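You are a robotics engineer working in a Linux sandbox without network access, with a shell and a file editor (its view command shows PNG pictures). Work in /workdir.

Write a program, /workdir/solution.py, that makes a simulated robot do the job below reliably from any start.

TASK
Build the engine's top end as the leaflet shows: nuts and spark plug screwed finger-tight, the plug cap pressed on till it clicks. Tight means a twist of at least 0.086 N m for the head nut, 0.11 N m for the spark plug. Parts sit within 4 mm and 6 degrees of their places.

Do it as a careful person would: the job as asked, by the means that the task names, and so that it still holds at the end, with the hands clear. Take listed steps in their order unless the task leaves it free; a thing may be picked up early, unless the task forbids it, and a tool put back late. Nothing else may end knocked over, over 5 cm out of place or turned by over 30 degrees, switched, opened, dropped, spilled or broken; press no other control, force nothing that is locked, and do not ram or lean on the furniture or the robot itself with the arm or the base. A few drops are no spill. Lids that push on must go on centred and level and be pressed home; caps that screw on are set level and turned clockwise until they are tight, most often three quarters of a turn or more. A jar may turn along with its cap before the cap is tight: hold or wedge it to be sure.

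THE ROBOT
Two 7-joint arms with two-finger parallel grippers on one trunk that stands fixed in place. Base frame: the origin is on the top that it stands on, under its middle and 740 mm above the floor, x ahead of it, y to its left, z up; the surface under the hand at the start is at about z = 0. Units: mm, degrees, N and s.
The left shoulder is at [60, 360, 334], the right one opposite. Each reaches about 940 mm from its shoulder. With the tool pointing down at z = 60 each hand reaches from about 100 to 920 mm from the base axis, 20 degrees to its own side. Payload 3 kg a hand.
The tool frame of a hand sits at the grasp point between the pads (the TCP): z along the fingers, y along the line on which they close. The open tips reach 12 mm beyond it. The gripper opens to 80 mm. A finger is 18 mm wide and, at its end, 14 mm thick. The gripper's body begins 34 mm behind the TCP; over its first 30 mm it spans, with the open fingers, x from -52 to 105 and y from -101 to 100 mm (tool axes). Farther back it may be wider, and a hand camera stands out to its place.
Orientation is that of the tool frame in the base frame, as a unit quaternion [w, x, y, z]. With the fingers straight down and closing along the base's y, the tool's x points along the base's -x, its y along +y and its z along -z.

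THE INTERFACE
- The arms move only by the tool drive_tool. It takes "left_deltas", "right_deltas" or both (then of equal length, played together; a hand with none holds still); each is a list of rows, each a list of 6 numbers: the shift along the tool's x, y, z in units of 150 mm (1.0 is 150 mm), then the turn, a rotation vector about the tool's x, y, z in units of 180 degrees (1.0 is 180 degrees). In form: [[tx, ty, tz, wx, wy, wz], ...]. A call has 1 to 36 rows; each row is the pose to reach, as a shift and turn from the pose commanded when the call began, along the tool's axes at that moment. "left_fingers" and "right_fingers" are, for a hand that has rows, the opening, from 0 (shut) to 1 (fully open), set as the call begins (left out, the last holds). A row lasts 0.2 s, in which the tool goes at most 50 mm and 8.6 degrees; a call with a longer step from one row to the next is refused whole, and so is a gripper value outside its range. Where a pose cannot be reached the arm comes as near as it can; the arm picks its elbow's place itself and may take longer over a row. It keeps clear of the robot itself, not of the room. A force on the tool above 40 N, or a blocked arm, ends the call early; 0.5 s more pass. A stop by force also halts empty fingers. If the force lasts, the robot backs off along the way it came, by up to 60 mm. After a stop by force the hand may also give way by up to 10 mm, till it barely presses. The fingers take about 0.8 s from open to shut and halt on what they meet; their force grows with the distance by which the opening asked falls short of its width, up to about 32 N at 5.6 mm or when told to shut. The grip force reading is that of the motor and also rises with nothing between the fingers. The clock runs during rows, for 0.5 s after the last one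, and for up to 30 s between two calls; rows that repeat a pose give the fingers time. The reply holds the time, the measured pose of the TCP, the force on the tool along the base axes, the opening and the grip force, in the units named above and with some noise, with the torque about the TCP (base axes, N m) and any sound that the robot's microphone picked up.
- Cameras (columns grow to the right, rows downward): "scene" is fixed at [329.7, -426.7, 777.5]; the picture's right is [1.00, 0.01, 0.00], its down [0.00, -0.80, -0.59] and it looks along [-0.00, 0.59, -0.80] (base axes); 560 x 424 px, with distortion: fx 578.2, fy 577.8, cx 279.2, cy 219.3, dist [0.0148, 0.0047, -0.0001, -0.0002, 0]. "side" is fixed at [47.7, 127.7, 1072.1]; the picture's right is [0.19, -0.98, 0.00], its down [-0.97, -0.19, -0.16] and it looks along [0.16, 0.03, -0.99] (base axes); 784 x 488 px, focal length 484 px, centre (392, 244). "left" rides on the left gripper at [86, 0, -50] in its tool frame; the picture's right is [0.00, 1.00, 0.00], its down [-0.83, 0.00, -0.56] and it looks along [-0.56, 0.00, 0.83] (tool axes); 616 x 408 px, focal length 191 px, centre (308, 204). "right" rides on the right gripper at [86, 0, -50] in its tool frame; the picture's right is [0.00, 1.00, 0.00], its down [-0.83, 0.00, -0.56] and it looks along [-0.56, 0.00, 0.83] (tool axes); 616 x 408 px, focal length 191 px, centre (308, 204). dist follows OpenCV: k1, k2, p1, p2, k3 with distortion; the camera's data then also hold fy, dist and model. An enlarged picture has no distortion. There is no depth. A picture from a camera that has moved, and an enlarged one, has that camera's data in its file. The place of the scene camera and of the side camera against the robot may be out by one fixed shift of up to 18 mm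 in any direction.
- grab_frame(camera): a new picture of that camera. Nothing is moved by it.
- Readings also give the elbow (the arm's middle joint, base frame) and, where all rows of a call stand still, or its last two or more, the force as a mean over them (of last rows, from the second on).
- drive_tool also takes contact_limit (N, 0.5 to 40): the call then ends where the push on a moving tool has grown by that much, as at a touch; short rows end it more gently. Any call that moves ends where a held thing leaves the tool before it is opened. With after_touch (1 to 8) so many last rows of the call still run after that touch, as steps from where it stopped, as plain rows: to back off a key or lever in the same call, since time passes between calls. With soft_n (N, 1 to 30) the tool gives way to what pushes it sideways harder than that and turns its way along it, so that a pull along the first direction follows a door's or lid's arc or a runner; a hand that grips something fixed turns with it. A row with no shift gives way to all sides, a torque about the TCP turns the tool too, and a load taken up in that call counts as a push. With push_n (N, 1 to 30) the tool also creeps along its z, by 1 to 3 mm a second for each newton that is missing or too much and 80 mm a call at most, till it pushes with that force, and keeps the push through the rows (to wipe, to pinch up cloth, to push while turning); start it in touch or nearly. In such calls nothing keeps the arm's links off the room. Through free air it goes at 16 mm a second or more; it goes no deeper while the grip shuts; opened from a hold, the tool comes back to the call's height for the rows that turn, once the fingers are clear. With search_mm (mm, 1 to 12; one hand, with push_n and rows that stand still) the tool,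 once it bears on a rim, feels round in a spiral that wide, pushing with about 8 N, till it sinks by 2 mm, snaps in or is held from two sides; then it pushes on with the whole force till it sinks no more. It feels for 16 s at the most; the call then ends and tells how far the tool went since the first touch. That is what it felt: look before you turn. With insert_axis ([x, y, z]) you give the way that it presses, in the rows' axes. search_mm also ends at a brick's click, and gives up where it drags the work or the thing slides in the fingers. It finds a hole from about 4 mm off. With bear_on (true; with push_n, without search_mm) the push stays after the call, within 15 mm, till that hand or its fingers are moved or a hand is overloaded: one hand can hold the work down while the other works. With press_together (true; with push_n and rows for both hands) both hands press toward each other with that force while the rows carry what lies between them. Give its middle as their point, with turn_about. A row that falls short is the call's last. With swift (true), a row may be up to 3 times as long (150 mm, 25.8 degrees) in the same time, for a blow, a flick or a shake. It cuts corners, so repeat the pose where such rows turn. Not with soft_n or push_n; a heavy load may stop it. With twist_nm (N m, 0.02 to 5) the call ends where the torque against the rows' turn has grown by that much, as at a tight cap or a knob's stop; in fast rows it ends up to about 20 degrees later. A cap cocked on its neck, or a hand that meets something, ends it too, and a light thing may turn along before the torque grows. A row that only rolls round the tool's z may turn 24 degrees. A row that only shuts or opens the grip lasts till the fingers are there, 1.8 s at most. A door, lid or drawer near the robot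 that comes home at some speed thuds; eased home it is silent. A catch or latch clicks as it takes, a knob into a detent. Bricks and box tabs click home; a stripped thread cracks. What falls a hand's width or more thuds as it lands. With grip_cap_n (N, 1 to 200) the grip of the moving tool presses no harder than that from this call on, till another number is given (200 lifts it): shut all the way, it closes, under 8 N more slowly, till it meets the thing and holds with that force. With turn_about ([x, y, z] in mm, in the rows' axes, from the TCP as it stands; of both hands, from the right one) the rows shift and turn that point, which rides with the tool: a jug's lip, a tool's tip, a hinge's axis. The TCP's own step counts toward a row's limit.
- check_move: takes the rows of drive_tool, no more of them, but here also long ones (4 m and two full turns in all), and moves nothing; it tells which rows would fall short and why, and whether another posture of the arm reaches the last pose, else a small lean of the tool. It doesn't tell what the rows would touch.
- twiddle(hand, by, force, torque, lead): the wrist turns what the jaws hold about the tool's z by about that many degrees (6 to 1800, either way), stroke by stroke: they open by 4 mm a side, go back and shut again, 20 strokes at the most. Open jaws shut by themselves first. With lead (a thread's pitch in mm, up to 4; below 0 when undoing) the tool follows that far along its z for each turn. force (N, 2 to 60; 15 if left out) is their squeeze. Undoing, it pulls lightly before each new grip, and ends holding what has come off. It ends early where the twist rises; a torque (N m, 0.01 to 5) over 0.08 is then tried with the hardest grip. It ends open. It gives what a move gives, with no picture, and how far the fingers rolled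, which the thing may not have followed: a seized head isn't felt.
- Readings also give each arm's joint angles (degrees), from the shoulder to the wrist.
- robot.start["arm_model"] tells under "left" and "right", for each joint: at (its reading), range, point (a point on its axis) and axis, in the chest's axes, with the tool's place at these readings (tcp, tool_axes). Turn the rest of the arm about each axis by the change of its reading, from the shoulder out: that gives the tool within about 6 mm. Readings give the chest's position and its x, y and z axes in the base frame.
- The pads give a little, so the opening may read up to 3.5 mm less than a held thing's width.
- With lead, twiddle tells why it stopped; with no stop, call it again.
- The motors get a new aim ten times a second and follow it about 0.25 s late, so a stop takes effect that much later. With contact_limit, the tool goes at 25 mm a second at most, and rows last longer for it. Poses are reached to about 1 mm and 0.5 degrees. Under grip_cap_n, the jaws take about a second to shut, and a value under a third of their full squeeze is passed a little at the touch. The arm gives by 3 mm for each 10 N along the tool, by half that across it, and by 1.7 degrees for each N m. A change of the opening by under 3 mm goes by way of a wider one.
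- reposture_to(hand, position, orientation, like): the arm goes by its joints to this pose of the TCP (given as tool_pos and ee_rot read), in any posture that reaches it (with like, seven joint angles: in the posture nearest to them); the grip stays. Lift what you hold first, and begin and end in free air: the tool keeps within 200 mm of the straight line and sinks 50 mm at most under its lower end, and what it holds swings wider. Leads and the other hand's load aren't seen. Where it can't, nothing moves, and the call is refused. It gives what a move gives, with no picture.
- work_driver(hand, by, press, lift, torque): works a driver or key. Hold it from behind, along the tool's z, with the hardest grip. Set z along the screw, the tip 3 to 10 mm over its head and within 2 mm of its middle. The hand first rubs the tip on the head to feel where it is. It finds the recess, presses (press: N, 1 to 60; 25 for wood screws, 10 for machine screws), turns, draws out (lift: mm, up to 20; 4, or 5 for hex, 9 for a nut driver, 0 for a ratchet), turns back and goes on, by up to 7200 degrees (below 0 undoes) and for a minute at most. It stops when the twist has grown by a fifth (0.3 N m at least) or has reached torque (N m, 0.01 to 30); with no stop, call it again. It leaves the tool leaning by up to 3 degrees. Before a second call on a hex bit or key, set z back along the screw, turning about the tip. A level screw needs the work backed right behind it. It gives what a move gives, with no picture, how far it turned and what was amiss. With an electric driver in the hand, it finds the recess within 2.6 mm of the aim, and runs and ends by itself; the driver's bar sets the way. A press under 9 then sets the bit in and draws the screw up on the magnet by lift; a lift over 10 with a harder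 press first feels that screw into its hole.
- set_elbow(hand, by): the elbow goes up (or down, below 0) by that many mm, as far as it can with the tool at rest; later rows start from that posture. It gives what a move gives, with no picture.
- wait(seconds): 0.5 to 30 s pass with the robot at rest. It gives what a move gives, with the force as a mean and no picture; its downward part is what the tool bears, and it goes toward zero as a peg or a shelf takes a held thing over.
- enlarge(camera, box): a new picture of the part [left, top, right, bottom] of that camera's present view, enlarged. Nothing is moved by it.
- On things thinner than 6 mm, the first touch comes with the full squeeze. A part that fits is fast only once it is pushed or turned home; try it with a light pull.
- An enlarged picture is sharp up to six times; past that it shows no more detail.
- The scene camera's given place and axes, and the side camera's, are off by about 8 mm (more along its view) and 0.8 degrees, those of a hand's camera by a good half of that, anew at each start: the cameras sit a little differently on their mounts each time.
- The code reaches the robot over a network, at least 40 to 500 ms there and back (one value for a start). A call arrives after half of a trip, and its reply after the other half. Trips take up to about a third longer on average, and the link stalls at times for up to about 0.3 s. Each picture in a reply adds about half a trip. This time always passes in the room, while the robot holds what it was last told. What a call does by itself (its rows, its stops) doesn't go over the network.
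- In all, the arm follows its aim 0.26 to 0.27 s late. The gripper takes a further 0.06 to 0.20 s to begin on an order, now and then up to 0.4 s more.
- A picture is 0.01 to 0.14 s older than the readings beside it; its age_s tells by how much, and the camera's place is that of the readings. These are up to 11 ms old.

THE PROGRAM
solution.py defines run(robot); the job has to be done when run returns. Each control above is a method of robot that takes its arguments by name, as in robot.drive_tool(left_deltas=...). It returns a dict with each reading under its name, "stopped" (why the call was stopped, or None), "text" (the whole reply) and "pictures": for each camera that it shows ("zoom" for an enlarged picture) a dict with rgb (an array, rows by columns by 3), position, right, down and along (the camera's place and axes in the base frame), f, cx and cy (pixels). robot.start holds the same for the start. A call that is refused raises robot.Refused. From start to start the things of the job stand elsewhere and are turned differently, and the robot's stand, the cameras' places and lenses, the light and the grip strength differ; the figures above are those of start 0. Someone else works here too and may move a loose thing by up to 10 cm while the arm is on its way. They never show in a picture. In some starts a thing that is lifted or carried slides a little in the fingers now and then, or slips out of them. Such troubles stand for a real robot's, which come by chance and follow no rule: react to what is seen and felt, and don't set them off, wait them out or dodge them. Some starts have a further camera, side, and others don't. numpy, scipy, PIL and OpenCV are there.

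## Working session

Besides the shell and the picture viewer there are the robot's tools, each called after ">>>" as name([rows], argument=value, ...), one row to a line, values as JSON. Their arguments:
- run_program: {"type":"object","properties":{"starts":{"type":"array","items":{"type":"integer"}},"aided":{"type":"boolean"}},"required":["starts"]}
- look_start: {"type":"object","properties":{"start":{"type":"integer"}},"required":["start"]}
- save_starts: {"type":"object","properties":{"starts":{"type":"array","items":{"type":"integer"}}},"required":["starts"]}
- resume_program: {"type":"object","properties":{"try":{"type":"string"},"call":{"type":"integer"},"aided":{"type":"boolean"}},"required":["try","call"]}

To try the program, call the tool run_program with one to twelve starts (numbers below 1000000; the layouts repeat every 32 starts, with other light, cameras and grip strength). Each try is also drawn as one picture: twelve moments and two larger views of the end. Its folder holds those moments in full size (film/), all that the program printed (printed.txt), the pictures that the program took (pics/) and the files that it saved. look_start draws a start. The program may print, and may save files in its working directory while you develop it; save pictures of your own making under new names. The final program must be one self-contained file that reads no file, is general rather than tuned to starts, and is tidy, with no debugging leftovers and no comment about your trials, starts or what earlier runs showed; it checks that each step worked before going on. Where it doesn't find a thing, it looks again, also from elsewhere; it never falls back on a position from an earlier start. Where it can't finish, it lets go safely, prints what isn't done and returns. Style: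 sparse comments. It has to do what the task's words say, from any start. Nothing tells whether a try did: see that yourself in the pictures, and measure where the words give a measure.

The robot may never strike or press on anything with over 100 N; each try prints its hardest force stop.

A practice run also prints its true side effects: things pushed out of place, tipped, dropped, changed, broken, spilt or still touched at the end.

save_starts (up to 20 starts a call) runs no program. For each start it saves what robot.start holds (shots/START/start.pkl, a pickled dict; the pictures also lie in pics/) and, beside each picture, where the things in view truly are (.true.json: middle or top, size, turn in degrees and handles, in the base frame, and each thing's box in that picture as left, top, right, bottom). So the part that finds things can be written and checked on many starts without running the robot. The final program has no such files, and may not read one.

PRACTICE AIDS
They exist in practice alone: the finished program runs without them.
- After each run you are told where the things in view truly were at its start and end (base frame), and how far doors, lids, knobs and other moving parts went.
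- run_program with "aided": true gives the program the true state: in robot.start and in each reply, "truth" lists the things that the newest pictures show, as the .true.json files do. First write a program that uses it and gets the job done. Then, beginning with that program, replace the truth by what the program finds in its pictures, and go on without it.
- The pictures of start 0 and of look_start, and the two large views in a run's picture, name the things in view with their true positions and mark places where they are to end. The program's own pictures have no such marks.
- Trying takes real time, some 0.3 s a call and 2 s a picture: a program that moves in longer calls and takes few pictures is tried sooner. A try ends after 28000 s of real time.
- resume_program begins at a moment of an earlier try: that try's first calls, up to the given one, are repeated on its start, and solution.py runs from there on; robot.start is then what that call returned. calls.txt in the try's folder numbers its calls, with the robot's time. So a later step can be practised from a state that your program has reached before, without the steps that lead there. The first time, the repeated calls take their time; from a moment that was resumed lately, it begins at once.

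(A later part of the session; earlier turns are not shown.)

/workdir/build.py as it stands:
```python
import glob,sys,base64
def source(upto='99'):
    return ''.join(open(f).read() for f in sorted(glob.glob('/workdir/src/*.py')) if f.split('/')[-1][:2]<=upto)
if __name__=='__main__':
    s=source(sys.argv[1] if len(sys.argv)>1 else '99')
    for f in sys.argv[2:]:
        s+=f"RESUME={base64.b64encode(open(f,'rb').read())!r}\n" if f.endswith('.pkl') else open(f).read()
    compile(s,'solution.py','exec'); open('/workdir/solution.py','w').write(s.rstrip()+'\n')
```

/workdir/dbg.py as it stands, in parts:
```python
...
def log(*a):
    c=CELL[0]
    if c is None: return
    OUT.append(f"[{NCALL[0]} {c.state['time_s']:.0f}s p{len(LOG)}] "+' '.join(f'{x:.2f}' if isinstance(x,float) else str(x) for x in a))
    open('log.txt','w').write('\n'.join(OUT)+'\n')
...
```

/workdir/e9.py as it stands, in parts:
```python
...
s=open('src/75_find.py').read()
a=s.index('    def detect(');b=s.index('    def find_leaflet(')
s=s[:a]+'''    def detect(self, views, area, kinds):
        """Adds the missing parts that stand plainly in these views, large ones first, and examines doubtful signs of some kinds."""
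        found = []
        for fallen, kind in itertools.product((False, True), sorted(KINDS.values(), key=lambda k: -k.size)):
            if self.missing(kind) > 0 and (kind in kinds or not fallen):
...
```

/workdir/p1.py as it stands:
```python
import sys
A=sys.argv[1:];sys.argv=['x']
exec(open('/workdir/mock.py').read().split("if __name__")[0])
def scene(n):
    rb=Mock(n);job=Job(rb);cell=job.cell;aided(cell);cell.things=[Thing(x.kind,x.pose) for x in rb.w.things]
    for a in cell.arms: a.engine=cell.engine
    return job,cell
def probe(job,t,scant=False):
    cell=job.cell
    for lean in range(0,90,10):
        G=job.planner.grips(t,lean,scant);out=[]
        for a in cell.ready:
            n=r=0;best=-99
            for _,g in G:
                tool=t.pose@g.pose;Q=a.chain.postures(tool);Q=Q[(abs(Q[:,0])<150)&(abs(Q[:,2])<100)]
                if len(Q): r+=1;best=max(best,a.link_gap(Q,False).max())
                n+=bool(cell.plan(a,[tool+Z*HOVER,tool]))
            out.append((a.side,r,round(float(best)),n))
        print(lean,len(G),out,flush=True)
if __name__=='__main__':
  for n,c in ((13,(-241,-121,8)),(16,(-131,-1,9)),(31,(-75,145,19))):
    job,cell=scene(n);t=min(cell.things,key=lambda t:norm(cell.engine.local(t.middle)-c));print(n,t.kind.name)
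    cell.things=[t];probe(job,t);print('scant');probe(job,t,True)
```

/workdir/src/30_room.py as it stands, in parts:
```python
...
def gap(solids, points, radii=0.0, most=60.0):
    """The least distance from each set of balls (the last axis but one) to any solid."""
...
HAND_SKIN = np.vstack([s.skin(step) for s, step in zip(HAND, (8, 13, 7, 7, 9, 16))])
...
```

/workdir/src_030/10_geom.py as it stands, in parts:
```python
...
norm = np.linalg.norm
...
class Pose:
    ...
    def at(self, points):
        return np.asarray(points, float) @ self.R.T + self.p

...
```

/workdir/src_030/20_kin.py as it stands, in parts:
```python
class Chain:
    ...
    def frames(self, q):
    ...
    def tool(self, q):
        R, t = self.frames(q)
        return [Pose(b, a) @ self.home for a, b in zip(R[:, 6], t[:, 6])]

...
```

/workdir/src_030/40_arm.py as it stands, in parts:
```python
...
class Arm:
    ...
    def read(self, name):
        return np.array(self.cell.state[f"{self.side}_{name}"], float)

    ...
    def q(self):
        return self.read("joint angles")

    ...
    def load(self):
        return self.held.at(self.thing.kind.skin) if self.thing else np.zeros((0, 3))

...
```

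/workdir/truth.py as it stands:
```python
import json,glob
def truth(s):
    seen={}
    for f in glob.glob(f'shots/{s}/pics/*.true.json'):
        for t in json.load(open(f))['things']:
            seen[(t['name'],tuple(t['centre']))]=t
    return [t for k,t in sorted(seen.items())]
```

View /workdir/v/a.png

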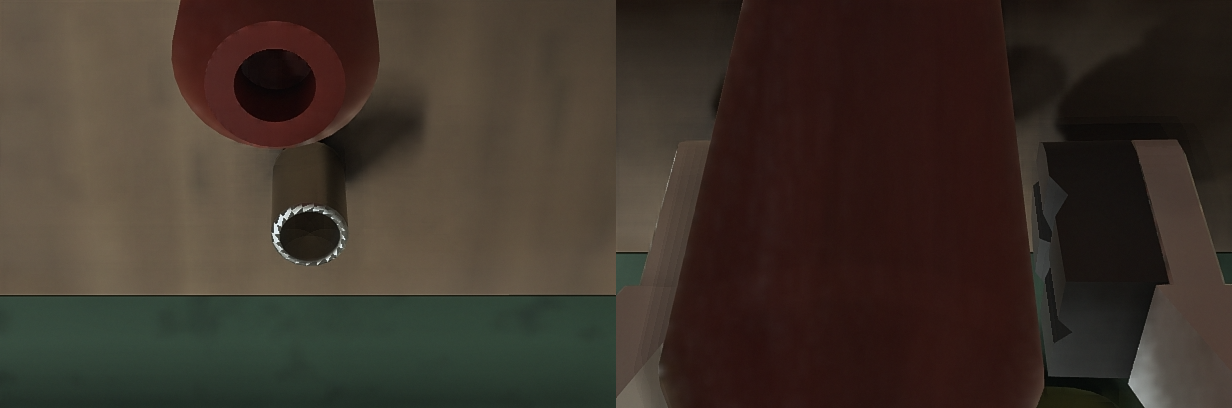

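```bash
cd /workdir && cat > q2.py <<'E'
import glob,re,numpy as np
np.set_printoptions(precision=0,suppress=True,linewidth=200)
from numpy import array
for f in sorted(glob.glob('runs/0[23]*/log.txt')):
    t=open(f).read()
    for m in re.finditer(r"\[(\d+) [^\]]*\] REFUSED (.*?) (\{.*\}) (left|right|None) (\[.*\])",t):
        try: a=eval(m[3]);s=eval(m[5])
        except Exception as e: continue
        if 'like' not in a: print(f,m[2][:80]);continue
        k=int(m[4]=='right')
        print(f[5:17],m[1],m[4][0],m[2][26:50],s[k][0],a['like'],s[k][1],a['position'])
E
python3 q2.py | tail -90; grep -c reposture runs/030*/calls.txt
```

```text
023_start3/l 342 r it found no way there; n [ 91.  31. -14. 110.  12.  38.  45.] [ 82.  33.  -2. 111.   2.  36.  88.] [191. 260. 116.] [175. 251.  86.]
023_start3/l 346 r it found no way there; n [ 91.  31. -14. 110.  12.  38.  45.] [ 82.  33.  -2. 111.   2.  36.  28.] [191. 260. 116.] [175. 251.  86.]
023_start3/l 355 r it found no way there; n [ 89.  18. -12. 115.   3.  49.  42.] [ 93.  34. -14. 111.  13.  37. 111.] [194. 222. 199.] [175. 251.  86.]
023_start3/l 419 r it found no way there; n [ 32.  61.  45.  60. -58.  83.  16.] [ 38.  76.  65.  69. -70.  62.  12.] [528. 234. 172.] [245. 398.  99.]
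023_start3/l 426 r it found no way there; n [ 40.  73.  59.  70. -64.  60. -79.] [  38.   76.   65.   69.  -70.   62. -168.] [252. 394.  97.] [245. 398.  99.]
023_start3/l 438 r it found no way there; n [  33.   45.   43.   71.  -44.   63. -136.] [  43.   60.   45.   80.  -47.   48. -172.] [463. 314. 308.] [245. 372.  98.]
023_start3/l 444 r it found no way there; n [ 52.  57.  31.  73. -43.  34. -56.] [ 48.  56.  36.  81. -38.  45.   4.] [287. 434. 157.] [245. 372.  98.]
023_start3/l 449 r it found no way there; n [ 48.  64.  42.  74. -48.  43. -95.] [  41.   75.   58.   69.  -67.   48. -168.] [230. 411.  92.] [244. 428.  98.]
023_start3/l 454 r it found no way there; n [ 37.  71.  59.  69. -53.  50. -88.] [ 41.  75.  58.  69. -67.  48.  12.] [279. 419. 148.] [244. 428.  98.]
023_start3/l 473 l it found no way there; n [-49.  14.  48. 162. 148. -21.  30.] [-16. -12.  34. 159.  84.  25. -63.] [217. 400.  73.] [453. 250. 179.]
runs/023_start3/log.txt drive_tool was refused: row 1 steps farther than a row can; nothing moved
023_start3/l 500 l it found no way there; n [-49.  12.  50. 160. 144. -16.  37.] [-23.  -3.  35. 158.  97.   9. -25.] [274. 401.  73.] [448. 337. 137.]
runs/023_start3/log.txt drive_tool was refused: row 1 steps farther than a row can; nothing moved
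023_start3/l 521 l it found no way there; n [-47.  12.  49. 160. 142. -16.  39.] [-19.  -3.  32. 158.  95.   9. -22.] [276. 400.  72.] [449. 333. 137.]
runs/023_start3/log.txt drive_tool was refused: row 1 steps farther than a row can; nothing moved
023_start7/l 50 r it found no way there; n [ 127.   10.  -63.  151. -160.  -26. -144.] [ 118.    3.  -57.  135. -123.  -10. -123.] [ 148. -119.  120.] [211. 122. 236.]
023_start7/l 52 r it found no way there; n [ 118.    3.  -57.  134. -126.  -10. -119.] [ 109.   -3.  -50.  119.  -86.    6. -101.] [211. 121. 236.] [341. 223. 462.]
023_start7/l 351 r it found no way there; n [ 34.  75.  80.  58. -68.  75.  -2.] [ 38.  76.  65.  69. -70.  62.  12.] [338. 401. 244.] [245. 398.  98.]
023_start7/l 357 r it found no way there; n [ 38.  76.  65.  69. -69.  62. -79.] [  38.   76.   65.   69.  -70.   62. -168.] [248. 400. 106.] [245. 398.  98.]
023_start7/l 370 r it found no way there; n [  18.   75.   67.   76.  -81.   51. -169.] [  43.   60.   44.   80.  -47.   48. -172.] [453. 338. 137.] [245. 372.  98.]
023_start7/l 377 r it found no way there; n [ 46.  60.  44.  71. -52.  42. -53.] [ 43.  60.  44.  80. -47.  48.   8.] [275. 436. 178.] [245. 372.  98.]
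023_start7/l 383 r it found no way there; n [ 39.  63.  52.  73. -44.  50. -60.] [  41.   74.   57.   69.  -66.   47. -168.] [269. 402. 158.] [245. 428.  98.]
runs/023_start7/log.txt drive_tool was refused: row 1 steps farther than a row can; nothing moved
023_start7/l 387 r it found no way there; n [ 38.  55.  59.  67. -39.  64. -62.] [ 41.  74.  57.  69. -66.  47.  12.] [270. 403. 300.] [245. 428.  98.]
023_start7/l 458 r it found no way there; n [ 52.  23.  16. 104.  -2.  61. -73.] [ 62.  41.  14.  95. -13.  45.  -8.] [297. 214. 227.] [245. 298.  98.]
023_start7/l 471 r it found no way there; n [ 52.  42.  24.  89. -22.  34. -71.] [  62.   41.   14.   95.  -13.   45. -188.] [301. 369. 191.] [246. 298. 100.]
runs/023_start7/log.txt drive_tool was refused: row 1 steps farther than a row can; nothing moved
024_start17/ 486 l it found no way there; n [-48.  14.  47. 163. 149. -21.  30.] [-40. -10.  46. 152. 112.  -8. -40.] [217. 399.  72.] [477. 442. 222.]
024_start2/l 590 l it found no way there; n [-47.  14.  47. 162. 148. -20.  30.] [-15. -12.  33. 159.  84.  25. -63.] [217. 399.  71.] [452. 247. 180.]
024_start21/ 460 l it found no way there; n [-48.  15.  47. 162. 148. -21.  30.] [-16. -12.  33. 159.  84.  25. -63.] [218. 400.  72.] [453. 248. 180.]
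024_start23/ 1031 l it found no way there; n [ -7. -61.   4. 158. -10. 101. -35.] [ -8. -88.   5. 168.  -5. 112. -40.] [228. 411. 374.] [151. 390. 358.]
024_start24/ 497 l it found no way there; n [-48.  11.  48. 160. 146. -15.  34.] [-20.  -3.  32. 158.  97.   9. -25.] [273. 400.  73.] [448. 337. 139.]
024_start25/ 462 l it found no way there; n [-47.  14.  46. 162. 149. -20.  30.] [-15. -12.  33. 159.  84.  25. -63.] [217. 400.  72.] [453. 247. 181.]
024_start26/ 591 r it found no way there; n [ 109.   10.  -70.  152. -157.  -26.   90.] [  95.   10.  -47.  139. -104.    2.   32.] [ 237. -177.  120.] [354.  54. 173.]
024_start26/ 593 r it found no way there; n [ 114.   21.  -65.  131. -130.   -8.   66.] [ 81.   9. -24. 126. -52.  31. -26.] [354.  55. 173.] [412. 135. 259.]
024_start26/ 759 l it found no way there; n [ -54.   12.   56.  162.  138.  -16. -137.] [-37.  -9.  45. 151.  99.  -9. -89.] [272. 400.  72.] [507. 431. 241.]
024_start26/ 761 l it found no way there; n [ -34.   -7.   41.  147.  113.  -11. -104.] [-25.  -7.  48. 150.  69.  30. -52.] [507. 431. 241.] [476. 170. 191.]
024_start3/l 924 l it found no way there; n [-46.  11.  47. 160. 145. -15.  35.] [-19.  -3.  31. 159.  96.   9. -25.] [273. 400.  72.] [449. 336. 139.]
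024_start7/l 56 r it found no way there; n [ 114.    3.  -52.  134. -127.   -9.   47.] [109.  -3. -50. 119. -86.   6.  29.] [207. 123. 236.] [337. 225. 463.]
024_start7/l 457 l it found no way there; n [-47.  14.  46. 162. 149. -20.  29.] [-15. -12.  33. 159.  84.  25. -63.] [217. 399.  72.] [453. 247. 181.]
024_start7/l 1069 r it found no way there; n [  6.  11.  52. 148. 160. -27.  45.] [ 21.  11.  38. 134. 106.   2. -28.] [ 232. -143.  120.] [386.  67. 184.]
024_start7/l 1072 r it found no way there; n [ 30.  10.  29. 135. 107.   4. -29.] [  37.   12.   24.  121.   51.   31. -102.] [385.  66. 183.] [343. 207. 273.]
026_start103 72 r it found no way there; n [ 144.   -4.  -79.  130. -147.  -19.   51.] [115.  -5. -52. 130. -98.   6.  27.] [187. 109. 277.] [272. 193. 356.]
026_start103 476 l it found no way there; n [-66. -55.  32. 101.  79. 115.  -7.] [ -8. -22.  22. 111.  70.  29.   6.] [419. 114. 724.] [607. 165. 724.]
026_start103 494 l it found no way there; n [-48.  15.  46. 162. 148. -21.  30.] [-15. -12.  33. 159.  83.  25. -63.] [218. 400.  72.] [453. 248. 180.]
026_start103 982 r it found no way there; n [ -2.  11.  41. 145. 129. -26. -35.] [  25.   22.   32.  115.   66.   33. -107.] [ 400. -229.  135.] [390. 216. 243.]
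027_start130 224 l it found no way there; n [-47.  11.  48. 160. 144. -14.  36.] [-20.  -4.  32. 159.  96.   9. -24.] [272. 401.  71.] [447. 335. 137.]
027_start130 475 r it found no way there; n [ 17.   9.  44. 161. 152. -14.  40.] [ 49.   1.  16. 152.  85.  15. -27.] [ 191. -199.   75.] [275.  23. 146.]
027_start130 516 r it found no way there; n [  5.  10.  40. 159. 154. -15.  -4.] [ 12.   1.  36. 135. 127.   4. -26.] [ 236. -233.   74.] [458.  -7. 247.]
027_start131 220 l it found no way there; n [-48.  14.  47. 162. 148. -21.  30.] [-16. -12.  34. 159.  84.  25. -63.] [217. 400.  72.] [453. 249. 180.]
027_start131 491 r it found no way there; n [ 19.   6.  47. 145. 107. -16. -23.] [ 28.   6.  26. 129.  78.   3. -53.] [346. -24. 171.] [476.  91. 298.]
027_start134 140 r it found no way there; n [  99.   12.  -55.  147. -158.  -28.   54.] [ 100.   -1.  -43.  130. -112.   -2.   -8.] [ 239. -146.  121.] [291. 163. 317.]
027_start134 241 l it found no way there; n [-48.  14.  46. 162. 149. -20.  28.] [-15. -13.  33. 159.  84.  25. -64.] [218. 399.  72.] [453. 249. 181.]
027_start134 426 r it found no way there; n [ 108.   12.  -53.  147. -159.  -28. -125.] [ 111.   -1.  -45.  129. -112.   -2.  -95.] [ 193. -113.  121.] [210. 193. 320.]
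027_start134 428 r it found no way there; n [ 108.   -1.  -42.  130. -111.   -2.  -96.] [ 75. -19. -18. 147. -70.  35.  -9.] [210. 194. 322.] [359.  32. 328.]
027_start134 652 r it found no way there; n [ 114.   -1.  -49.  132. -135.  -21.    4.] [ 84.   3. -20. 123. -68.  19. -66.] [159. 113. 270.] [324. 224. 358.]
027_start140 179 r it found no way there; n [  16.    4.   48.  129.  113.  -16. -117.] [ 44.   1.  24. 132.  66.  15. -68.] [406.  63. 285.] [315. 180. 302.]
027_start149 200 l it found no way there; n [-65. -55.  32. 101.  78. 115.  -7.] [ -9. -22.  22. 111.  70.  29.   6.] [419. 113. 724.] [607. 165. 723.]
027_start149 218 l it found no way there; n [-48.  14.  47. 163. 148. -21.  30.] [-16. -12.  33. 159.  83.  25. -63.] [217. 400.  72.] [452. 250. 179.]
027_start149 418 r it found no way there; n [ -5.  12.  48. 137.  98.   1. -75.] [  15.    9.   37.  127.   48.   29. -122.] [486. -54. 175.] [417. 128. 262.]
027_start149 549 r it found no way there; n [  0.  13.  56. 147. 157. -28.  30.] [ 31.   3.  26. 111. 107.   6. -33.] [ 242. -144.  121.] [487. 165. 462.]
030_start196 237 l it found no way there; n [-48.  14.  46. 163. 149. -20.  29.] [-39. -14.  39. 148.  83.   8. -45.] [217. 400.  72.] [560. 426. 294.]
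030_start197 334 l it found no way there; n [ -53.   12.   56.  162.  137.  -15. -135.] [-25.  -4.  32. 147. 109.   9. -92.] [273. 399.  72.] [536. 361. 212.]
030_start201 243 l it found no way there; n [-48.  14.  47. 163. 149. -20.  29.] [-39. -14.  40. 148.  83.   8. -44.] [215. 398.  72.] [559. 424. 293.]
030_start205 253 l it found no way there; n [-48.  15.  47. 162. 148. -20.  31.] [-15. -12.  33. 159.  83.  25. -63.] [217. 399.  70.] [452. 247. 179.]
030_start205 428 r it found no way there; n [ 117.   12.  -71.  145. -123.  -14.    2.] [ 88.  10. -47. 149. -79.  15. -18.] [283. -14. 147.] [394. -63. 119.]
030_start205 430 r it found no way there; n [ 117.   51.  -80.  136. -110.  -27.   33.] [ 59.   7. -24. 154. -35.  44. -37.] [394. -63. 118.] [ 365. -213.   87.]
030_start205 546 r it found no way there; n [ 116.   -7.  -69.  134. -121.  -16. -107.] [105.  -2. -50. 125. -97.  -4. -57.] [303.  87. 302.] [329. 188. 393.]
030_start206 355 l it found no way there; n [ 75. -16. -44. 164.  97. -23. -79.] [  67.  -10.  -32.  154.   83.   20. -111.] [407. 302. 185.] [431. 104. 206.]
030_start206 386 l it found no way there; n [ -50.   12.   52.  161.  141.  -15. -141.] [-21.  -3.  34. 159.  94.   9. -82.] [273. 400.  72.] [445. 332. 134.]
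030_start206 388 l it found no way there; n [ -76.   19.   87.  149.  124.  -11. -124.] [  8. -18.  17. 157.  47.  33. -23.] [444. 332. 135.] [434. 175. 230.]
030_start206 416 l it found no way there; n [ -50.   12.   52.  161.  141.  -15. -140.] [-21.  -3.  34. 159.  94.   9. -82.] [274. 400.  72.] [445. 331. 134.]
030_start206 418 l it found no way there; n [ -76.   20.   86.  149.  124.  -11. -124.] [  8. -18.  17. 157.  47.  33. -23.] [444. 331. 134.] [434. 175. 230.]
030_start206 764 r it found no way there; n [-56.  13.  97. 160. 147. -26.  52.] [-21.   7.  63. 134. 116.   1.   3.] [ 252. -250.  120.] [500. -51. 229.]
030_start211 61 l it found no way there; n [   5.   14.  -72.  151. -150.  -28.   92.] [   4.   38.  -78.  125. -156.  -19.  -39.] [202. 586. 121.] [196. 830. 196.]
030_start211 1369 l it found no way there; n [ -0. -19.  28. 166. -53.  30. -72.] [-18. -22.  53. 166. -82.  11.   4.] [399. 240. 180.] [369. 166. 159.]
030_start211 1376 l it found no way there; n [  20.   -5.   44.  166. -147.   -4.   17.] [  33.  -14.   54.  166. -156.  -12.    9.] [132. 126.  96.] [ 64. 141. 113.]
030_start211 1414 l it found no way there; n [ -20.  -38.   72.  160. -128.    8. -147.] [ -16.  -13.   72.  166. -111.   28. -148.] [352. 114. 188.] [301. 121. 113.]
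030_start211 1416 l it found no way there; n [ -28.  -34.   88.  162. -116.    9. -131.] [ -37.  -35.   70.  163. -105.   31. -125.] [300. 122. 113.] [452. 266. 221.]
030_start220 409 l it found no way there; n [-16.   6.  21. 163. 116. -13.  12.] [ 11. -16.  11. 162.  54.  18.  27.] [314. 445.  86.] [448. 233. 206.]
030_start223 82 r it found no way there; n [ 83.  13. -27. 122. -48.  26. -65.] [ 95.  11. -60. 142. -95. -10. -45.] [428. 155. 258.] [394.  -4. 174.]
030_start223 274 l it found no way there; n [-63. -54.  30. 103.  63. 108.  -8.] [-19. -28.  21. 115.  49.  34.  10.] [429. 184. 704.] [598. 270. 708.]
030_start223 280 l it found no way there; n [-78.   7.  80. 155. 154. -25.  18.] [-101.   11.   98.  164.  156.  -29.   20.] [306. 400. 124.] [208. 400. 120.]
030_start223 294 l it found no way there; n [-86.  11.  83. 164. 153. -27.  23.] [-51.  -6.  62. 162. 109.   6. -37.] [208. 400. 107.] [406. 378. 122.]
030_start223 297 l it found no way there; n [-90.   6.  96. 155. 131.  -4. -68.] [-17. -23.  41. 160.  64.  39. -96.] [405. 378. 122.] [420. 189. 213.]
030_start223 395 r it found no way there; n [ 132.    4.  -78.  163. -132.   -7.   66.] [ 133.   -0. -100.  166. -126.   -5.   46.] [ 154. -114.   91.] [ 217. -155.   90.]
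030_start223 437 r it found no way there; n [   6.  -46.   40.  156. -138.  -15.  -83.] [  27.  -28.   54.  166. -156.  -17. -148.] [292. -77. 308.] [ 120. -137.  148.]
030_start223 495 l it found no way there; n [ -1.  28.  97. 124. -32.  64.  -8.] [ -1.  -2.  79. 136.  -8.  68.  -2.] [  70. -164.  301.] [175. -29. 208.]
030_start223 497 l it found no way there; n [-12.  17.  92. 136. -25.  73.  12.] [ -1. -32.  60. 149.  15.  72.   4.] [174. -28. 208.] [251.  93. 234.]
030_start223 499 l it found no way there; n [-58.  32. 118. 147. -32.  81.  48.] [ -2. -61.  42. 161.  38.  76.  11.] [251.  93. 234.] [270. 155. 300.]
runs/030_start196/calls.txt:75
runs/030_start197/calls.txt:154
runs/030_start201/calls.txt:108
runs/030_start205/calls.txt:143
runs/030_start206/calls.txt:348
runs/030_start211/calls.txt:544
runs/030_start220/calls.txt:184
runs/030_start223/calls.txt:253
```

```bash
cd /workdir && sed -n 55,66p runs/030_start211/calls.txt | cut -c1-400; sed -n 1,60p mock.py | cut -c1-200
```

```text
55 94.2 s drive_tool
56 94.3 s enlarge
57 95.4 s drive_tool
58 96.6 s drive_tool
59 98.3 s drive_tool
60 99.3 s drive_tool
61 104.9 s drive_tool
62 107.5 s drive_tool
63 109.3 s reposture_to
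64 111.0 s reposture_to
65 113.3 s reposture_to
66 115.6 s reposture_to
"""Kinematic stand-in for the robot: catches Python errors and planning faults offline."""
import sys,os,pickle
os.environ['OMP_NUM_THREADS']='1'
from build import source
from truth import truth
exec(source('99'));exec(open('/workdir/dbg.py').read())
def rim_scores(view,poses):
    t=[t for t in CELL[0].robot.w.things if norm((t.pose.p-poses[0].p)[:2])<4]
    return np.array([2.*bool(t and abs(t[0].pose.p[2]-p.p[2])<.6) for p in poses])
for k in KINDS.values():
    if k.looks is shiny: k.looks=lambda *a:True
COL={'reed valve':(40,40,45),'base gasket':(60,140,80),'head gasket':(210,110,40),'barrel':(60,60,65),'plug cap':(200,40,40),'spark plug':(230,230,225)}
def ik(a,P):
    c=a.chain;q=a.q
    for _ in range(25):
        R,t=c.frames(q);R,t=R[0],t[0];T=Pose(t[6],R[6])@c.home
        e=np.r_[P.p-T.p,200*np.radians(rotvec(P.R@T.R.T))]
        if norm(e)<.02: return q
        ax=np.einsum('kij,kj->ki',R,c.axes);pt=np.einsum('kij,kj->ki',R,c.points)+t
        J=np.c_[np.cross(ax,T.p-pt),200*ax].T
        J=J*np.sqrt(W:=np.clip(np.minimum(q-c.limits[:,0],c.limits[:,1]-q)/8,.01,1))
        q=np.clip(q+np.sqrt(W)*np.degrees(J.T@np.linalg.solve(J@J.T+20*np.eye(6),e)),*c.limits.T)
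    return q if norm(e)<2 else None
class Mock:
    class Refused(Exception): pass
    def __init__(s,n,events=None):
        s.start=pickle.load(open(f'/workdir/shots/{n}/start.pkl','rb'));s.start['truth']=T=truth(n)
        s.w=Cell(s);aided(s.w);s.st={k:v for k,v in s.start.items() if k!='pictures'};s.w.state=s.st;s.held={};s.events=events or {}
        for t in T:
            if t['tilt']:
                k=KINDS[NAMES.get(t['name'],t['name'])];P=k.laid(turn(Z,t['yaw'])@turn(Y,t['tilt']))
                s.w.things.append(Thing(k,P+np.r_[t['centre'][:2],t['foot_top_z'][0]]))
            if t['name']=='top end leaflet': s.leaf=upright(t['centre'][:2]+[0],t['yaw'])@Pose((0,-97,0))
        s.n=0
    def put(s,a,q):
        P=a.chain.tool(q)[0];d=a.side
        s.st.update({d+'_joint angles':q,d+'_tool_pos':P.p,d+'_ee_rot':np.roll(Rotation.from_matrix(P.R).as_quat(),1)})
        if d in s.held: s.held[d][0].pose=P@s.held[d][1]
    def arm(s,d): return s.w.arms[d=='right']
    def reply(s,**k):
        s.st['time_s']+=1
        return dict(s.st,**{'stopped':None,'text':'','pictures':{},**k})
    def floor(s,t,free=False):
        p=s.w.engine.local(t.pose.p)
        for seat in LEAFLET_STEPS:
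            if seat.kind is t.kind and norm(p[:2]-seat.place)<3 and p[2]>45: return seat.stop if seat.pitch else seat.rest
        z=t.pose.p[2]-t.pose.at(t.kind.corners)[:,2].min()
        return z+max([h for sh,h in [(CASE[0],6)] if sh.distance(p*vec(1,1,0)+Z)<0]+[0])
    def clash(s,a,what):
        P=a.pose;sk=[x[0] for x in s.held.values()]
        g=gap(s.w.solids(sk+['next job','leaflet']),P.at(np.vstack([HAND_SKIN,finger_skin(a.opening+1.5)]))[None])[0];l=a.link_gap(a.q[None],False)[0]
        if g<-1.5 or l<-3: log('MOCK clash',what,a.side,g,l,P.p)
    def drive_tool(s,contact_limit=None,**k):
        d='left' if 'left_deltas' in k else 'right';a=s.arm(d);rows=np.array(k[d+'_deltas'])*vec(150,150,150,180,180,180);out={}
        steps=np.diff(np.vstack([np.zeros(6),rows]),axis=0)
        if len(rows)>36 or norm(steps[:,:3],axis=1).max()>50.01 or (norm(steps[:,3:],axis=1)>np.where(norm(steps[:,3:5],axis=1)<.01,24,8.6)).any(): raise s.Refused('rows')
        if d+'_fingers' in k:
            w=80*k[d+'_fingers']
            if d in s.held and w>a.opening: s.drop(d)
            if w<1 and d not in s.held:
```

```bash
cd /workdir && cat > q3.py <<'E'
import glob,re
exec(open('p1.py').read().split("if __name__=='__main__'")[0])
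from numpy import array
np.set_printoptions(precision=0,suppress=True,linewidth=220)
job,cell=scene(0)
def feats(a,Q):
    c=a.chain;R,t=c.frames(Q)
    balls=c.balls(Q);hand=np.einsum("nij,kj->nki",R[:,6],c.home.at(HAND_SKIN[::3]))+t[:,6,None]
    out=[]
    for links in (c.link==4,c.link==3,c.link<3):
        out.append((norm(hand[:,:,None]-balls[:,None,links],axis=-1)-c.radii[links]).min((1,2)))
    out.append(gap(a.base,hand,most=300))
    outer,inner=c.link>4,c.link<3
    out.append((norm(balls[:,outer,None]-balls[:,None,inner],axis=-1)-c.radii[outer,None]-c.radii[inner]).min((1,2)))
    return np.array(out)
seen=[]
for f in sorted(glob.glob('runs/0[23]*/log.txt')):
    if f<'runs/024': continue
    t=open(f).read()
    for m in re.finditer(r"\[(\d+) [^\]]*\] REFUSED (.*?) (\{.*\}) (left|right|None) (\[.*\])",t):
        try: a=eval(m[3]);s=eval(m[5])
        except Exception as e: continue
        if 'like' not in a: continue
        k=int(m[4]=='right');A=cell.arms[k]
        Q=np.linspace(s[k][0],a['like'],21)
        if any(abs(Q-x).max()<6 for x in seen): continue
        seen.append(Q)
        P=np.array([p.p for p in A.chain.tool(Q)]);F=feats(A,Q)
        dip=min(P[0,2],P[-1,2])-P[:,2].min();dev=norm(P-np.linspace(P[0],P[-1],21),axis=1).max()
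        print(f[5:17],m[1],m[4][0],Q[0][3:],Q[-1][3:],'dip %.0f dev %.0f'%(dip,dev),F[:,0],F[:,-1],F.min(1))
print('accepted')
for f in sorted(glob.glob('runs/030*/log.pkl')):
    for r in pickle.load(open(f,'rb')):
        k=int(r['hand']=='right');q=r['q'][k]
        if q[5]<5: print(f[5:17],r['call'],r['hand'][0],q,feats(cell.arms[k],q[None])[:,0],r['tag'])
E
OMP_NUM_THREADS=1 python3 q3.py 2>&1 | cut -c1-230 | head -130
```

```text
024_start17/ 486 l [163. 149. -21.  30.] [152. 112.  -8. -40.] dip 0 dev 39 [ 56. 328.  87.  15.  58.] [ 13. 363. 185. 206. 159.] [ 10. 328.  87.  15.  58.]
024_start2/l 590 l [162. 148. -20.  30.] [159.  84.  25. -63.] dip 3 dev 81 [ 56. 328.  88.  15.  59.] [ 12. 380. 213. 183. 147.] [ 10. 328.  88.  15.  59.]
024_start23/ 1031 l [158. -10. 101. -35.] [168.  -5. 112. -40.] dip 0 dev 6 [ 11. 288.  73. 141. 143.] [ 13. 265.   1. 106.  68.] [ 11. 265.   1. 106.  68.]
024_start24/ 497 l [160. 146. -15.  34.] [158.  97.   9. -25.] dip 0 dev 35 [ 56. 343. 111.  62.  72.] [ 10. 391. 199. 160. 153.] [ 10. 343. 111.  62.  72.]
024_start26/ 591 r [ 152. -157.  -26.   90.] [ 139. -104.    2.   32.] dip 1 dev 23 [ 28. 305.  69.  58.  83.] [ 56. 383. 268. 262. 235.] [ 28. 305.  69.  58.  83.]
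024_start26/ 593 r [ 131. -130.   -8.   66.] [126. -52.  31. -26.] dip 0 dev 42 [ 49. 362. 253. 263. 219.] [ 16. 386. 382. 300. 324.] [ 16. 362. 253. 263. 219.]
024_start26/ 759 l [ 162.  138.  -16. -137.] [151.  99.  -9. -89.] dip 0 dev 36 [ 59. 341. 109.   9.  66.] [ 29. 364. 241. 234. 182.] [ 29. 341. 109.   9.  66.]
024_start26/ 761 l [ 147.  113.  -11. -104.] [150.  69.  30. -52.] dip 0 dev 46 [ 41. 358. 243. 234. 185.] [ 11. 380. 238. 238. 182.] [ 11. 358. 238. 234. 182.]
024_start7/l 56 r [ 134. -127.   -9.   47.] [119. -86.   6.  29.] dip 0 dev 24 [ 57. 357. 241. 272. 216.] [ 54. 389. 399. 300. 337.] [ 54. 357. 241. 272. 216.]
024_start7/l 1069 r [148. 160. -27.  45.] [134. 106.   2. -28.] dip 1 dev 33 [ 57. 307. 147. 122. 119.] [ 16. 382. 290. 280. 264.] [ 16. 307. 147. 122. 119.]
024_start7/l 1072 r [135. 107.   4. -29.] [ 121.   51.   31. -102.] dip 0 dev 28 [ 16. 384. 297. 278. 271.] [ 39. 369. 400. 300. 336.] [ 11. 369. 297. 278. 271.]
026_start103 72 r [ 130. -147.  -19.   51.] [130. -98.   6.  27.] dip 0 dev 23 [ 56. 329. 195. 260. 200.] [ 53. 387. 321. 300. 286.] [ 53. 329. 195. 260. 200.]
026_start103 476 l [101.  79. 115.  -7.] [111.  70.  29.   6.] dip 0 dev 72 [ 25. 246. 344. 300. 365.] [ 39. 397. 454. 300. 353.] [ 25. 246. 344. 300. 353.]
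026_start103 982 r [145. 129. -26. -35.] [ 115.   66.   33. -107.] dip 0 dev 94 [ 15. 313. 157. 148. 171.] [ 44. 369. 421. 300. 347.] [ 11. 313. 157. 148. 171.]
027_start130 475 r [161. 152. -14.  40.] [152.  85.  15. -27.] dip 1 dev 44 [ 58. 344. 117.  55.  66.] [ 16. 399. 257. 216. 204.] [ 16. 344. 117.  55.  66.]
027_start130 516 r [159. 154. -15.  -4.] [135. 127.   4. -26.] dip 0 dev 38 [ 28. 348.  93.  43.  78.] [ 16. 385. 264. 284. 234.] [ 16. 348.  93.  43.  78.]
027_start131 491 r [145. 107. -16. -23.] [129.  78.   3. -53.] dip 0 dev 15 [ 16. 342. 200. 208. 192.] [ 12. 389. 401. 300. 314.] [ 11. 342. 200. 208. 192.]
027_start134 140 r [ 147. -158.  -28.   54.] [ 130. -112.   -2.   -8.] dip 0 dev 42 [ 56. 307.  86.  76. 118.] [ 24. 376. 297. 300. 269.] [ 24. 307.  86.  76. 118.]
027_start134 426 r [ 147. -159.  -28. -125.] [ 129. -112.   -2.  -95.] dip 0 dev 42 [ 55. 304.  90.  76. 122.] [ 33. 377. 343. 300. 269.] [ 33. 304.  90.  76. 122.]
027_start134 428 r [ 130. -111.   -2.  -96.] [147. -70.  35.  -9.] dip 0 dev 33 [ 34. 377. 346. 300. 272.] [ 23. 396. 270. 290. 227.] [ 11. 377. 270. 290. 227.]
027_start134 652 r [ 132. -135.  -21.    4.] [123. -68.  19. -66.] dip 0 dev 45 [ 36. 334. 223. 266. 218.] [ 19. 377. 395. 300. 330.] [ 11. 334. 223. 266. 218.]
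027_start140 179 r [ 129.  113.  -16. -117.] [132.  66.  15. -68.] dip 0 dev 27 [ 52. 345. 316. 300. 258.] [ 20. 384. 380. 300. 300.] [ 20. 345. 316. 300. 258.]
027_start149 418 r [137.  98.   1. -75.] [ 127.   48.   29. -122.] dip 0 dev 29 [ 24. 382. 318. 295. 252.] [ 54. 375. 357. 300. 312.] [ 24. 375. 318. 295. 252.]
027_start149 549 r [147. 157. -28.  30.] [111. 107.   6. -33.] dip 0 dev 84 [ 55. 308. 150. 130. 121.] [ 16. 388. 430. 300. 334.] [ 16. 308. 150. 130. 121.]
030_start196 237 l [163. 149. -20.  29.] [148.  83.   8. -45.] dip 0 dev 72 [ 56. 329.  88.  15.  59.] [ 14. 393. 279. 300. 205.] [ 10. 329.  88.  15.  59.]
030_start197 334 l [ 162.  137.  -15. -135.] [147. 109.   9. -92.] dip 0 dev 38 [ 58. 342. 110.   8.  65.] [ 31. 381. 272. 248. 211.] [ 31. 342. 110.   8.  65.]
030_start205 428 r [ 145. -123.  -14.    2.] [149. -79.  15. -18.] dip 0 dev 24 [ 33. 349. 167. 180. 155.] [ 18. 387. 230. 215. 188.] [ 18. 349. 167. 180. 155.]
030_start205 430 r [ 136. -110.  -27.   33.] [154. -35.  44. -37.] dip 31 dev 76 [ 57. 311. 210. 214. 205.] [ 14. 375. 214. 147. 187.] [ 14. 311. 210. 147. 187.]
030_start205 546 r [ 134. -121.  -16. -107.] [125. -97.  -4. -57.] dip 0 dev 6 [ 44. 339. 246. 300. 209.] [ 14. 375. 349. 300. 303.] [ 14. 339. 246. 300. 209.]
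030_start206 355 l [164.  97. -23. -79.] [ 154.   83.   20. -111.] dip 0 dev 20 [ 24. 323. 135. 130.  87.] [ 48. 377. 210. 238. 178.] [ 24. 323. 135. 130.  87.]
030_start206 386 l [ 161.  141.  -15. -141.] [159.  94.   9. -82.] dip 0 dev 34 [ 57. 343. 111.   9.  69.] [ 25. 382. 213. 158. 148.] [ 25. 343. 111.   9.  69.]
030_start206 388 l [ 149.  124.  -11. -124.] [157.  47.  33. -23.] dip 11 dev 62 [ 54. 355. 182. 157. 125.] [ 11. 401. 220. 220. 176.] [ 10. 355. 182. 157. 125.]
030_start206 764 r [160. 147. -26.  52.] [134. 116.   1.   3.] dip 0 dev 33 [ 56. 310.  76.  67.  42.] [ 34. 381. 254. 292. 227.] [ 34. 310.  76.  67.  42.]
030_start211 61 l [ 151. -150.  -28.   92.] [ 125. -156.  -19.  -39.] dip 0 dev 19 [ 25. 296.  81.  79.  96.] [ 12. 330. 266. 291. 218.] [ 10. 296.  79.  79.  96.]
030_start211 1369 l [166. -53.  30. -72.] [166. -82.  11.   4.] dip 0 dev 14 [ 18. 369. 150. 158. 115.] [ 38. 390. 119. 134.  93.] [ 10. 369. 119. 134.  93.]
030_start211 1376 l [ 166. -147.   -4.   17.] [ 166. -156.  -12.    9.] dip 0 dev 6 [ 47. 372.  79.  23.  21.] [ 41. 355.  61.  39.   7.] [ 41. 355.  61.  23.   7.]
030_start211 1414 l [ 160. -128.    8. -147.] [ 166. -111.   28. -148.] dip 0 dev 8 [ 55. 390. 121. 129.  67.] [ 55. 401. 136.  82.  73.] [ 55. 390. 121.  82.  67.]
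030_start211 1416 l [ 162. -116.    9. -131.] [ 163. -105.   31. -125.] dip 0 dev 23 [ 57. 391. 133.  81.  75.] [ 54. 390. 169. 153.  96.] [ 54. 390. 133.  81.  75.]
030_start220 409 l [163. 116. -13.  12.] [162.  54.  18.  27.] dip 0 dev 53 [ 43. 353. 128.  48. 118.] [ 55. 386. 208. 198. 155.] [ 43. 353. 128.  48. 118.]
030_start223 82 r [122. -48.  26. -65.] [142. -95. -10. -45.] dip 0 dev 31 [ 19. 374. 391. 300. 333.] [ 11. 365. 240. 259. 214.] [ 11. 365. 240. 259. 214.]
030_start223 274 l [103.  63. 108.  -8.] [115.  49.  34.  10.] dip 0 dev 42 [ 23. 259. 343. 300. 363.] [ 42. 395. 446. 300. 347.] [ 23. 259. 343. 300. 347.]
030_start223 280 l [155. 154. -25.  18.] [164. 156. -29.  20.] dip 1 dev 4 [ 47. 321.  91.  92.  66.] [ 49. 307.  38.  14.   9.] [ 47. 307.  38.  14.   9.]
030_start223 294 l [164. 153. -27.  23.] [162. 109.   6. -37.] dip 13 dev 41 [ 51. 313.  47.   8.  15.] [ 11. 388. 146. 121. 106.] [ 10. 313.  47.   8.  15.]
030_start223 297 l [155. 131.  -4. -68.] [160.  64.  39. -96.] dip 1 dev 55 [ 15. 371. 122. 120.  82.] [ 34. 364. 164. 211. 138.] [ 15. 364. 122. 120.  82.]
030_start223 395 r [ 163. -132.   -7.   66.] [ 166. -126.   -5.   46.] dip 0 dev 5 [ 49. 363.  95.  54.  49.] [ 57. 369.  77.  39.  33.] [ 49. 363.  77.  39.  33.]
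030_start223 437 r [ 156. -138.  -15.  -83.] [ 166. -156.  -17. -148.] dip 0 dev 24 [ 26. 340. 106. 169.  83.] [ 55. 342.  30.  35.   9.] [ 26. 337.  27.  35.   9.]
030_start223 495 l [124. -32.  64.  -8.] [136.  -8.  68.  -2.] dip 0 dev 20 [ 23. 362. 300. 300. 301.] [ 30. 356. 201. 256. 239.] [ 23. 356. 201. 256. 239.]
030_start223 497 l [136. -25.  73.  12.] [149.  15.  72.   4.] dip 20 dev 36 [ 43. 343. 198. 255. 243.] [ 39. 347. 128. 182. 181.] [ 39. 343. 128. 182. 181.]
030_start223 499 l [147. -32.  81.  48.] [161.  38.  76.  11.] dip 83 dev 145 [ 58. 332. 128. 182. 190.] [ 43. 335.  96. 160. 127.] [ 43. 332.  86. 125. 127.]
accepted
030_start196 229 l [-58.   9.  53. 162. 161. -24.  13.] [ 44. 324.  65.  15.  43.] base gasket
030_start196 232 l [-22.  21.  26. 163. 134. -11.  49.] [ 58. 353. 137.  15.  96.] base gasket
030_start197 153 r [  -2.   16.   55.  152.  142.  -22. -183.] [ 31. 331. 103.  74. 107.] dowel
030_start197 156 r [  38.   23.   19.  154.  120.   -8. -154.] [ 53. 364. 184.  76. 162.] dowel
030_start197 324 l [ -66.    8.   64.  159.  157.  -19. -160.] [ 50. 335.  88.   8.  52.] base gasket
030_start197 327 l [  -0.   16.    7.  162.  130.   -3. -123.] [ 54. 374. 175.   8. 108.] base gasket
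030_start197 454 l [ 35.   4. -42. 164. 125. -14. -59.] [ 11. 344.  71.  68.  55.] head
030_start197 468 l [-13.  10.  14. 151. 130. -22. -57.] [ 11. 318. 154. 100. 164.] head
030_start197 987 r [  42.   13.    1.  164.   -4.    4. -124.] [ 54. 388. 230. 146. 152.] plug cap
030_start201 103 r [-17.  11.  51. 148. 160. -26.   6.] [ 38. 321. 128. 118. 117.] reed valve
030_start201 106 r [  8.  21.  31. 150. 140. -16.  30.] [ 55. 342. 180. 118. 147.] reed valve
030_start201 236 l [-59.   9.  54. 162. 161. -24.  14.] [ 44. 323.  64.  15.  42.] base gasket
030_start201 239 l [-23.  21.  26. 163. 133. -11.  50.] [ 58. 353. 137.  15.  95.] base gasket
030_start205 115 r [ 123.   14.  -56.  156. -145.  -20.   44.] [ 57. 329.  81.  41.  88.] dowel
030_start205 118 r [  71.   21.   -9.  157. -126.   -4.   18.] [ 48. 371. 158.  42. 140.] dowel
030_start205 246 l [-59.   9.  54. 162. 160. -24.  15.] [ 45. 322.  66.  15.  43.] base gasket
030_start205 249 l [-23.  21.  27. 163. 133. -12.  50.] [ 58. 351. 138.  16.  97.] base gasket
030_start205 379 l [-13.  18.   3. 164.  27.  -2. -32.] [ 10. 396. 261. 120. 151.] head
030_start205 416 r [  90.   15.  -51.  153. -147.  -21.   35.] [ 58. 328.  90.  48. 104.] nut
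030_start205 419 r [  50.   22.  -16.  154. -128.   -7.   10.] [ 43. 364. 167.  48. 151.] nut
030_start205 436 r [  95.   18.  -40.  154. -136.  -16.   74.] [ 43. 335. 142.  59. 121.] nut
030_start205 536 r [ 110.   15.  -52.  153. -146.  -21. -154.] [ 53. 331.  86.  51. 102.] nut
030_start205 539 r [  69.   22.  -16.  154. -128.   -8. -176.] [ 36. 364. 162.  50. 152.] nut
030_start205 609 r [  0.  14.  53. 154. 146. -21.  56.] [ 56. 324. 142.  95.  97.] nut
030_start205 612 r [ 47.  21.  12. 156. 125.  -5.  76.] [ 42. 368. 204.  96. 146.] nut
030_start206 341 l [ 77.  20. -75. 160. 139. -17. -53.] [ 11. 335.  55.  71.  47.] base gasket
030_start206 344 l [ 70.   4. -77. 158. 135. -22. -61.] [ 12. 318.  58.  84.  62.] base gasket
030_start206 347 l [ 43.  22. -46. 157. 137.  -6. -54.] [ 11. 366. 101.  63.  74.] base gasket
030_start206 379 l [ -62.    7.   59.  158.  161.  -19. -165.] [ 45. 336.  90.   9.  56.] base gasket
030_start206 382 l [  -3.   17.    9.  161.  132.   -4. -127.] [ 55. 372. 173.   9. 111.] base gasket
030_start206 396 l [ -36.   11.   37.  159.  149.  -13. -150.] [ 54. 348. 122.   9.  83.] base gasket
030_start206 409 l [ -62.    7.   59.  158.  160.  -19. -164.] [ 46. 335.  91.  10.  58.] base gasket
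030_start206 412 l [  -4.   17.   10.  161.  131.   -4. -126.] [ 55. 371. 173.  10. 112.] base gasket
030_start206 558 l [ -6.  20.  -3. 158.  26.   3.  68.] [ 48. 384. 247. 164. 186.] head
030_start206 756 r [-63.  15. 104. 160. 147. -28.  57.] [ 56. 301.  70.  69.  42.] spark plug
030_start206 759 r [-10.  15.  57. 164. 123. -15.  82.] [ 38. 342. 134.  67.  75.] spark plug
030_start211 53 l [   1.   14.  -68.  150. -150.  -27.   93.] [ 25. 298.  88.  81. 100.] reed valve
030_start211 56 l [ -29.   21.  -42.  153. -126.  -17.   65.] [ 50. 332. 153.  74. 134.] reed valve
030_start211 71 l [  38.   13.  -69.  147. -155.  -30. -122.] [ 54. 294.  75.  80. 112.] reed valve
030_start211 391 l [  30.    9.    4.  158. -141.  -22. -144.] [ 56. 322.  91.  32. 110.] dowel
030_start211 396 l [ -17.   -2.   50.  163. -132.   -4.  -55.] [ 11. 370. 119. 104.  45.] dowel
030_start211 512 l [ -22.   -3.   -5.  158. -146.  -26. -108.] [ 44. 303.  82.  70. 117.] dowel
030_start211 567 l [ -28.    9.   -7.  156. -144.  -26. -148.] [ 55. 315. 101.  34. 126.] dowel
030_start211 598 l [ -28.   -4.    1.  158. -146.  -27. -108.] [ 45. 302.  76.  69. 112.] dowel
030_start211 752 l [  19.   -8.   13.  163. -138.  -22.  -97.] [ 35. 316.  61.  82.  77.] dowel
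030_start211 1145 l [ -34.   -2.    8.  154. -145.  -25.  -97.] [ 35. 306.  90.  96. 122.] dowel
030_start211 1291 l [121.  -2. -55. 163. 132.  -5.  54.] [ 56. 370. 115. 105.  42.] dowel
030_start211 1373 l [   9.  -16.   76.  163. -142.  -26.   82.] [ 36. 303.  26.  25.  27.] dowel
030_start211 1380 l [  32.  -20.   64.  166. -138.  -14.   -3.] [ 29. 350.  55.  43.  17.] dowel
030_start211 1404 l [  52.  -14.   33.  170. -135.   -9.  -38.] [ 12. 361.  82.  62.  14.] dowel
030_start211 1410 l [  18.  -14.   71.  159. -152.  -28. -177.] [ 35. 317.  45.  41.  41.] dowel
030_start211 1455 l [ -36.   -4.    7.  158. -143.  -25. -102.] [ 39. 308.  76.  82. 106.] dowel
030_start211 1649 l [ 31. -16.  -0. 169. 152. -17.  57.] [ 54. 335.  64.  58.  47.] dowel
030_start220 312 r [ 33.  20.  -2. 159.  17.   2. -76.] [ 24. 386. 257. 158. 179.] dowel
030_start220 400 l [-59.   9.  54. 162. 161. -24.  14.] [ 44. 323.  65.  16.  43.] base gasket
030_start220 403 l [-24.  21.  27. 163. 133. -12.  49.] [ 58. 351. 137.  16.  96.] base gasket
030_start220 531 l [ -8.  19.  -1. 160.  13.   1.  72.] [ 47. 385. 241. 149. 170.] head
030_start220 576 r [ 36.  16.   0. 163.  -5.   0.  -8.] [ 24. 396. 263. 132. 153.] nut
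030_start220 616 r [ 122.   14.  -54.  154. -146.  -21.   32.] [ 56. 330.  84.  42.  95.] nut
030_start220 619 r [  78.   21.  -15.  156. -126.   -6.    6.] [ 38. 366. 165.  44. 147.] nut
030_start223 87 r [  94.   13.  -58.  156. -146.  -20.  -65.] [ 19. 322. 128.  88.  85.] reed valve
030_start223 127 r [ 110.   13.  -26.  161. -146.  -10.   81.] [ 39. 356. 117.  12.  92.] reed valve
030_start223 195 r [  6.  19.  36. 156. -50.  -6.  -1.] [ 31. 378. 223. 213. 164.] dowel
030_start223 198 r [ 40.  30.   5. 152. -39. -20.  -8.] [ 24. 365. 284. 214. 214.] dowel
030_start223 283 l [-82.  12.  80. 165. 152. -26.  24.] [ 53. 315.  50.   7.  17.] base gasket
030_start223 286 l [-32.  20.  39. 168. 120. -13.  66.] [ 49. 350. 121.   6.  77.] base gasket
030_start223 379 r [ 136.    9.  -46.  158. -155.  -16.   96.] [ 21. 336.  94.  27.  72.] head gasket
030_start223 382 r [  86.   20.   -3.  158. -139.   -2.   72.] [ 44. 376. 147.  24. 113.] head gasket
030_start223 432 r [  36.  -15.   47.  169. -130.  -10.  -35.] [ 16. 359.  79.  72.  16.] head gasket
030_start223 442 r [   8.  -10.   80.  157. -158.  -27. -181.] [ 32. 320.  68.  38.  50.] head gasket
030_start223 453 r [ 122.   10.  -32.  156. -162.  -17.   12.] [ 45. 344.  99.  56.  93.] head gasket
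030_start223 456 r [  87.   21.   -6.  157. -138.   -3.  -20.] [ 17. 373. 175.  56. 127.] head gasket
030_start223 463 r [ 100.   11.  -28.  164. -140.   -8.  -27.] [ 16. 361. 115.  41.  80.] head gasket
030_start223 513 l [  36.   18.  -38.  155. -134.  -16.   15.] [ 45. 345. 123.  47. 122.] head gasket
030_start223 624 r [ 56.  19.   3. 160. -36.   1.  -4.] [ 27. 388. 246. 148. 170.] nut
030_start223 661 r [ 120.   18.  -52.  150. -143.  -24.   82.] [ 39. 310. 127.  81. 125.] nut
030_start223 664 r [  90.   24.  -25.  151. -123.  -12.   60.] [ 54. 350. 192.  82. 168.] nut
030_start223 828 r [ 111.    9.  -72.  154. -160.  -25.   82.] [ 39. 311.  55.  42.  72.] spark plug
030_start223 831 r [  70.   17.  -38.  157. -131.  -14.   43.] [ 57. 345. 128.  39. 115.] spark plug
```

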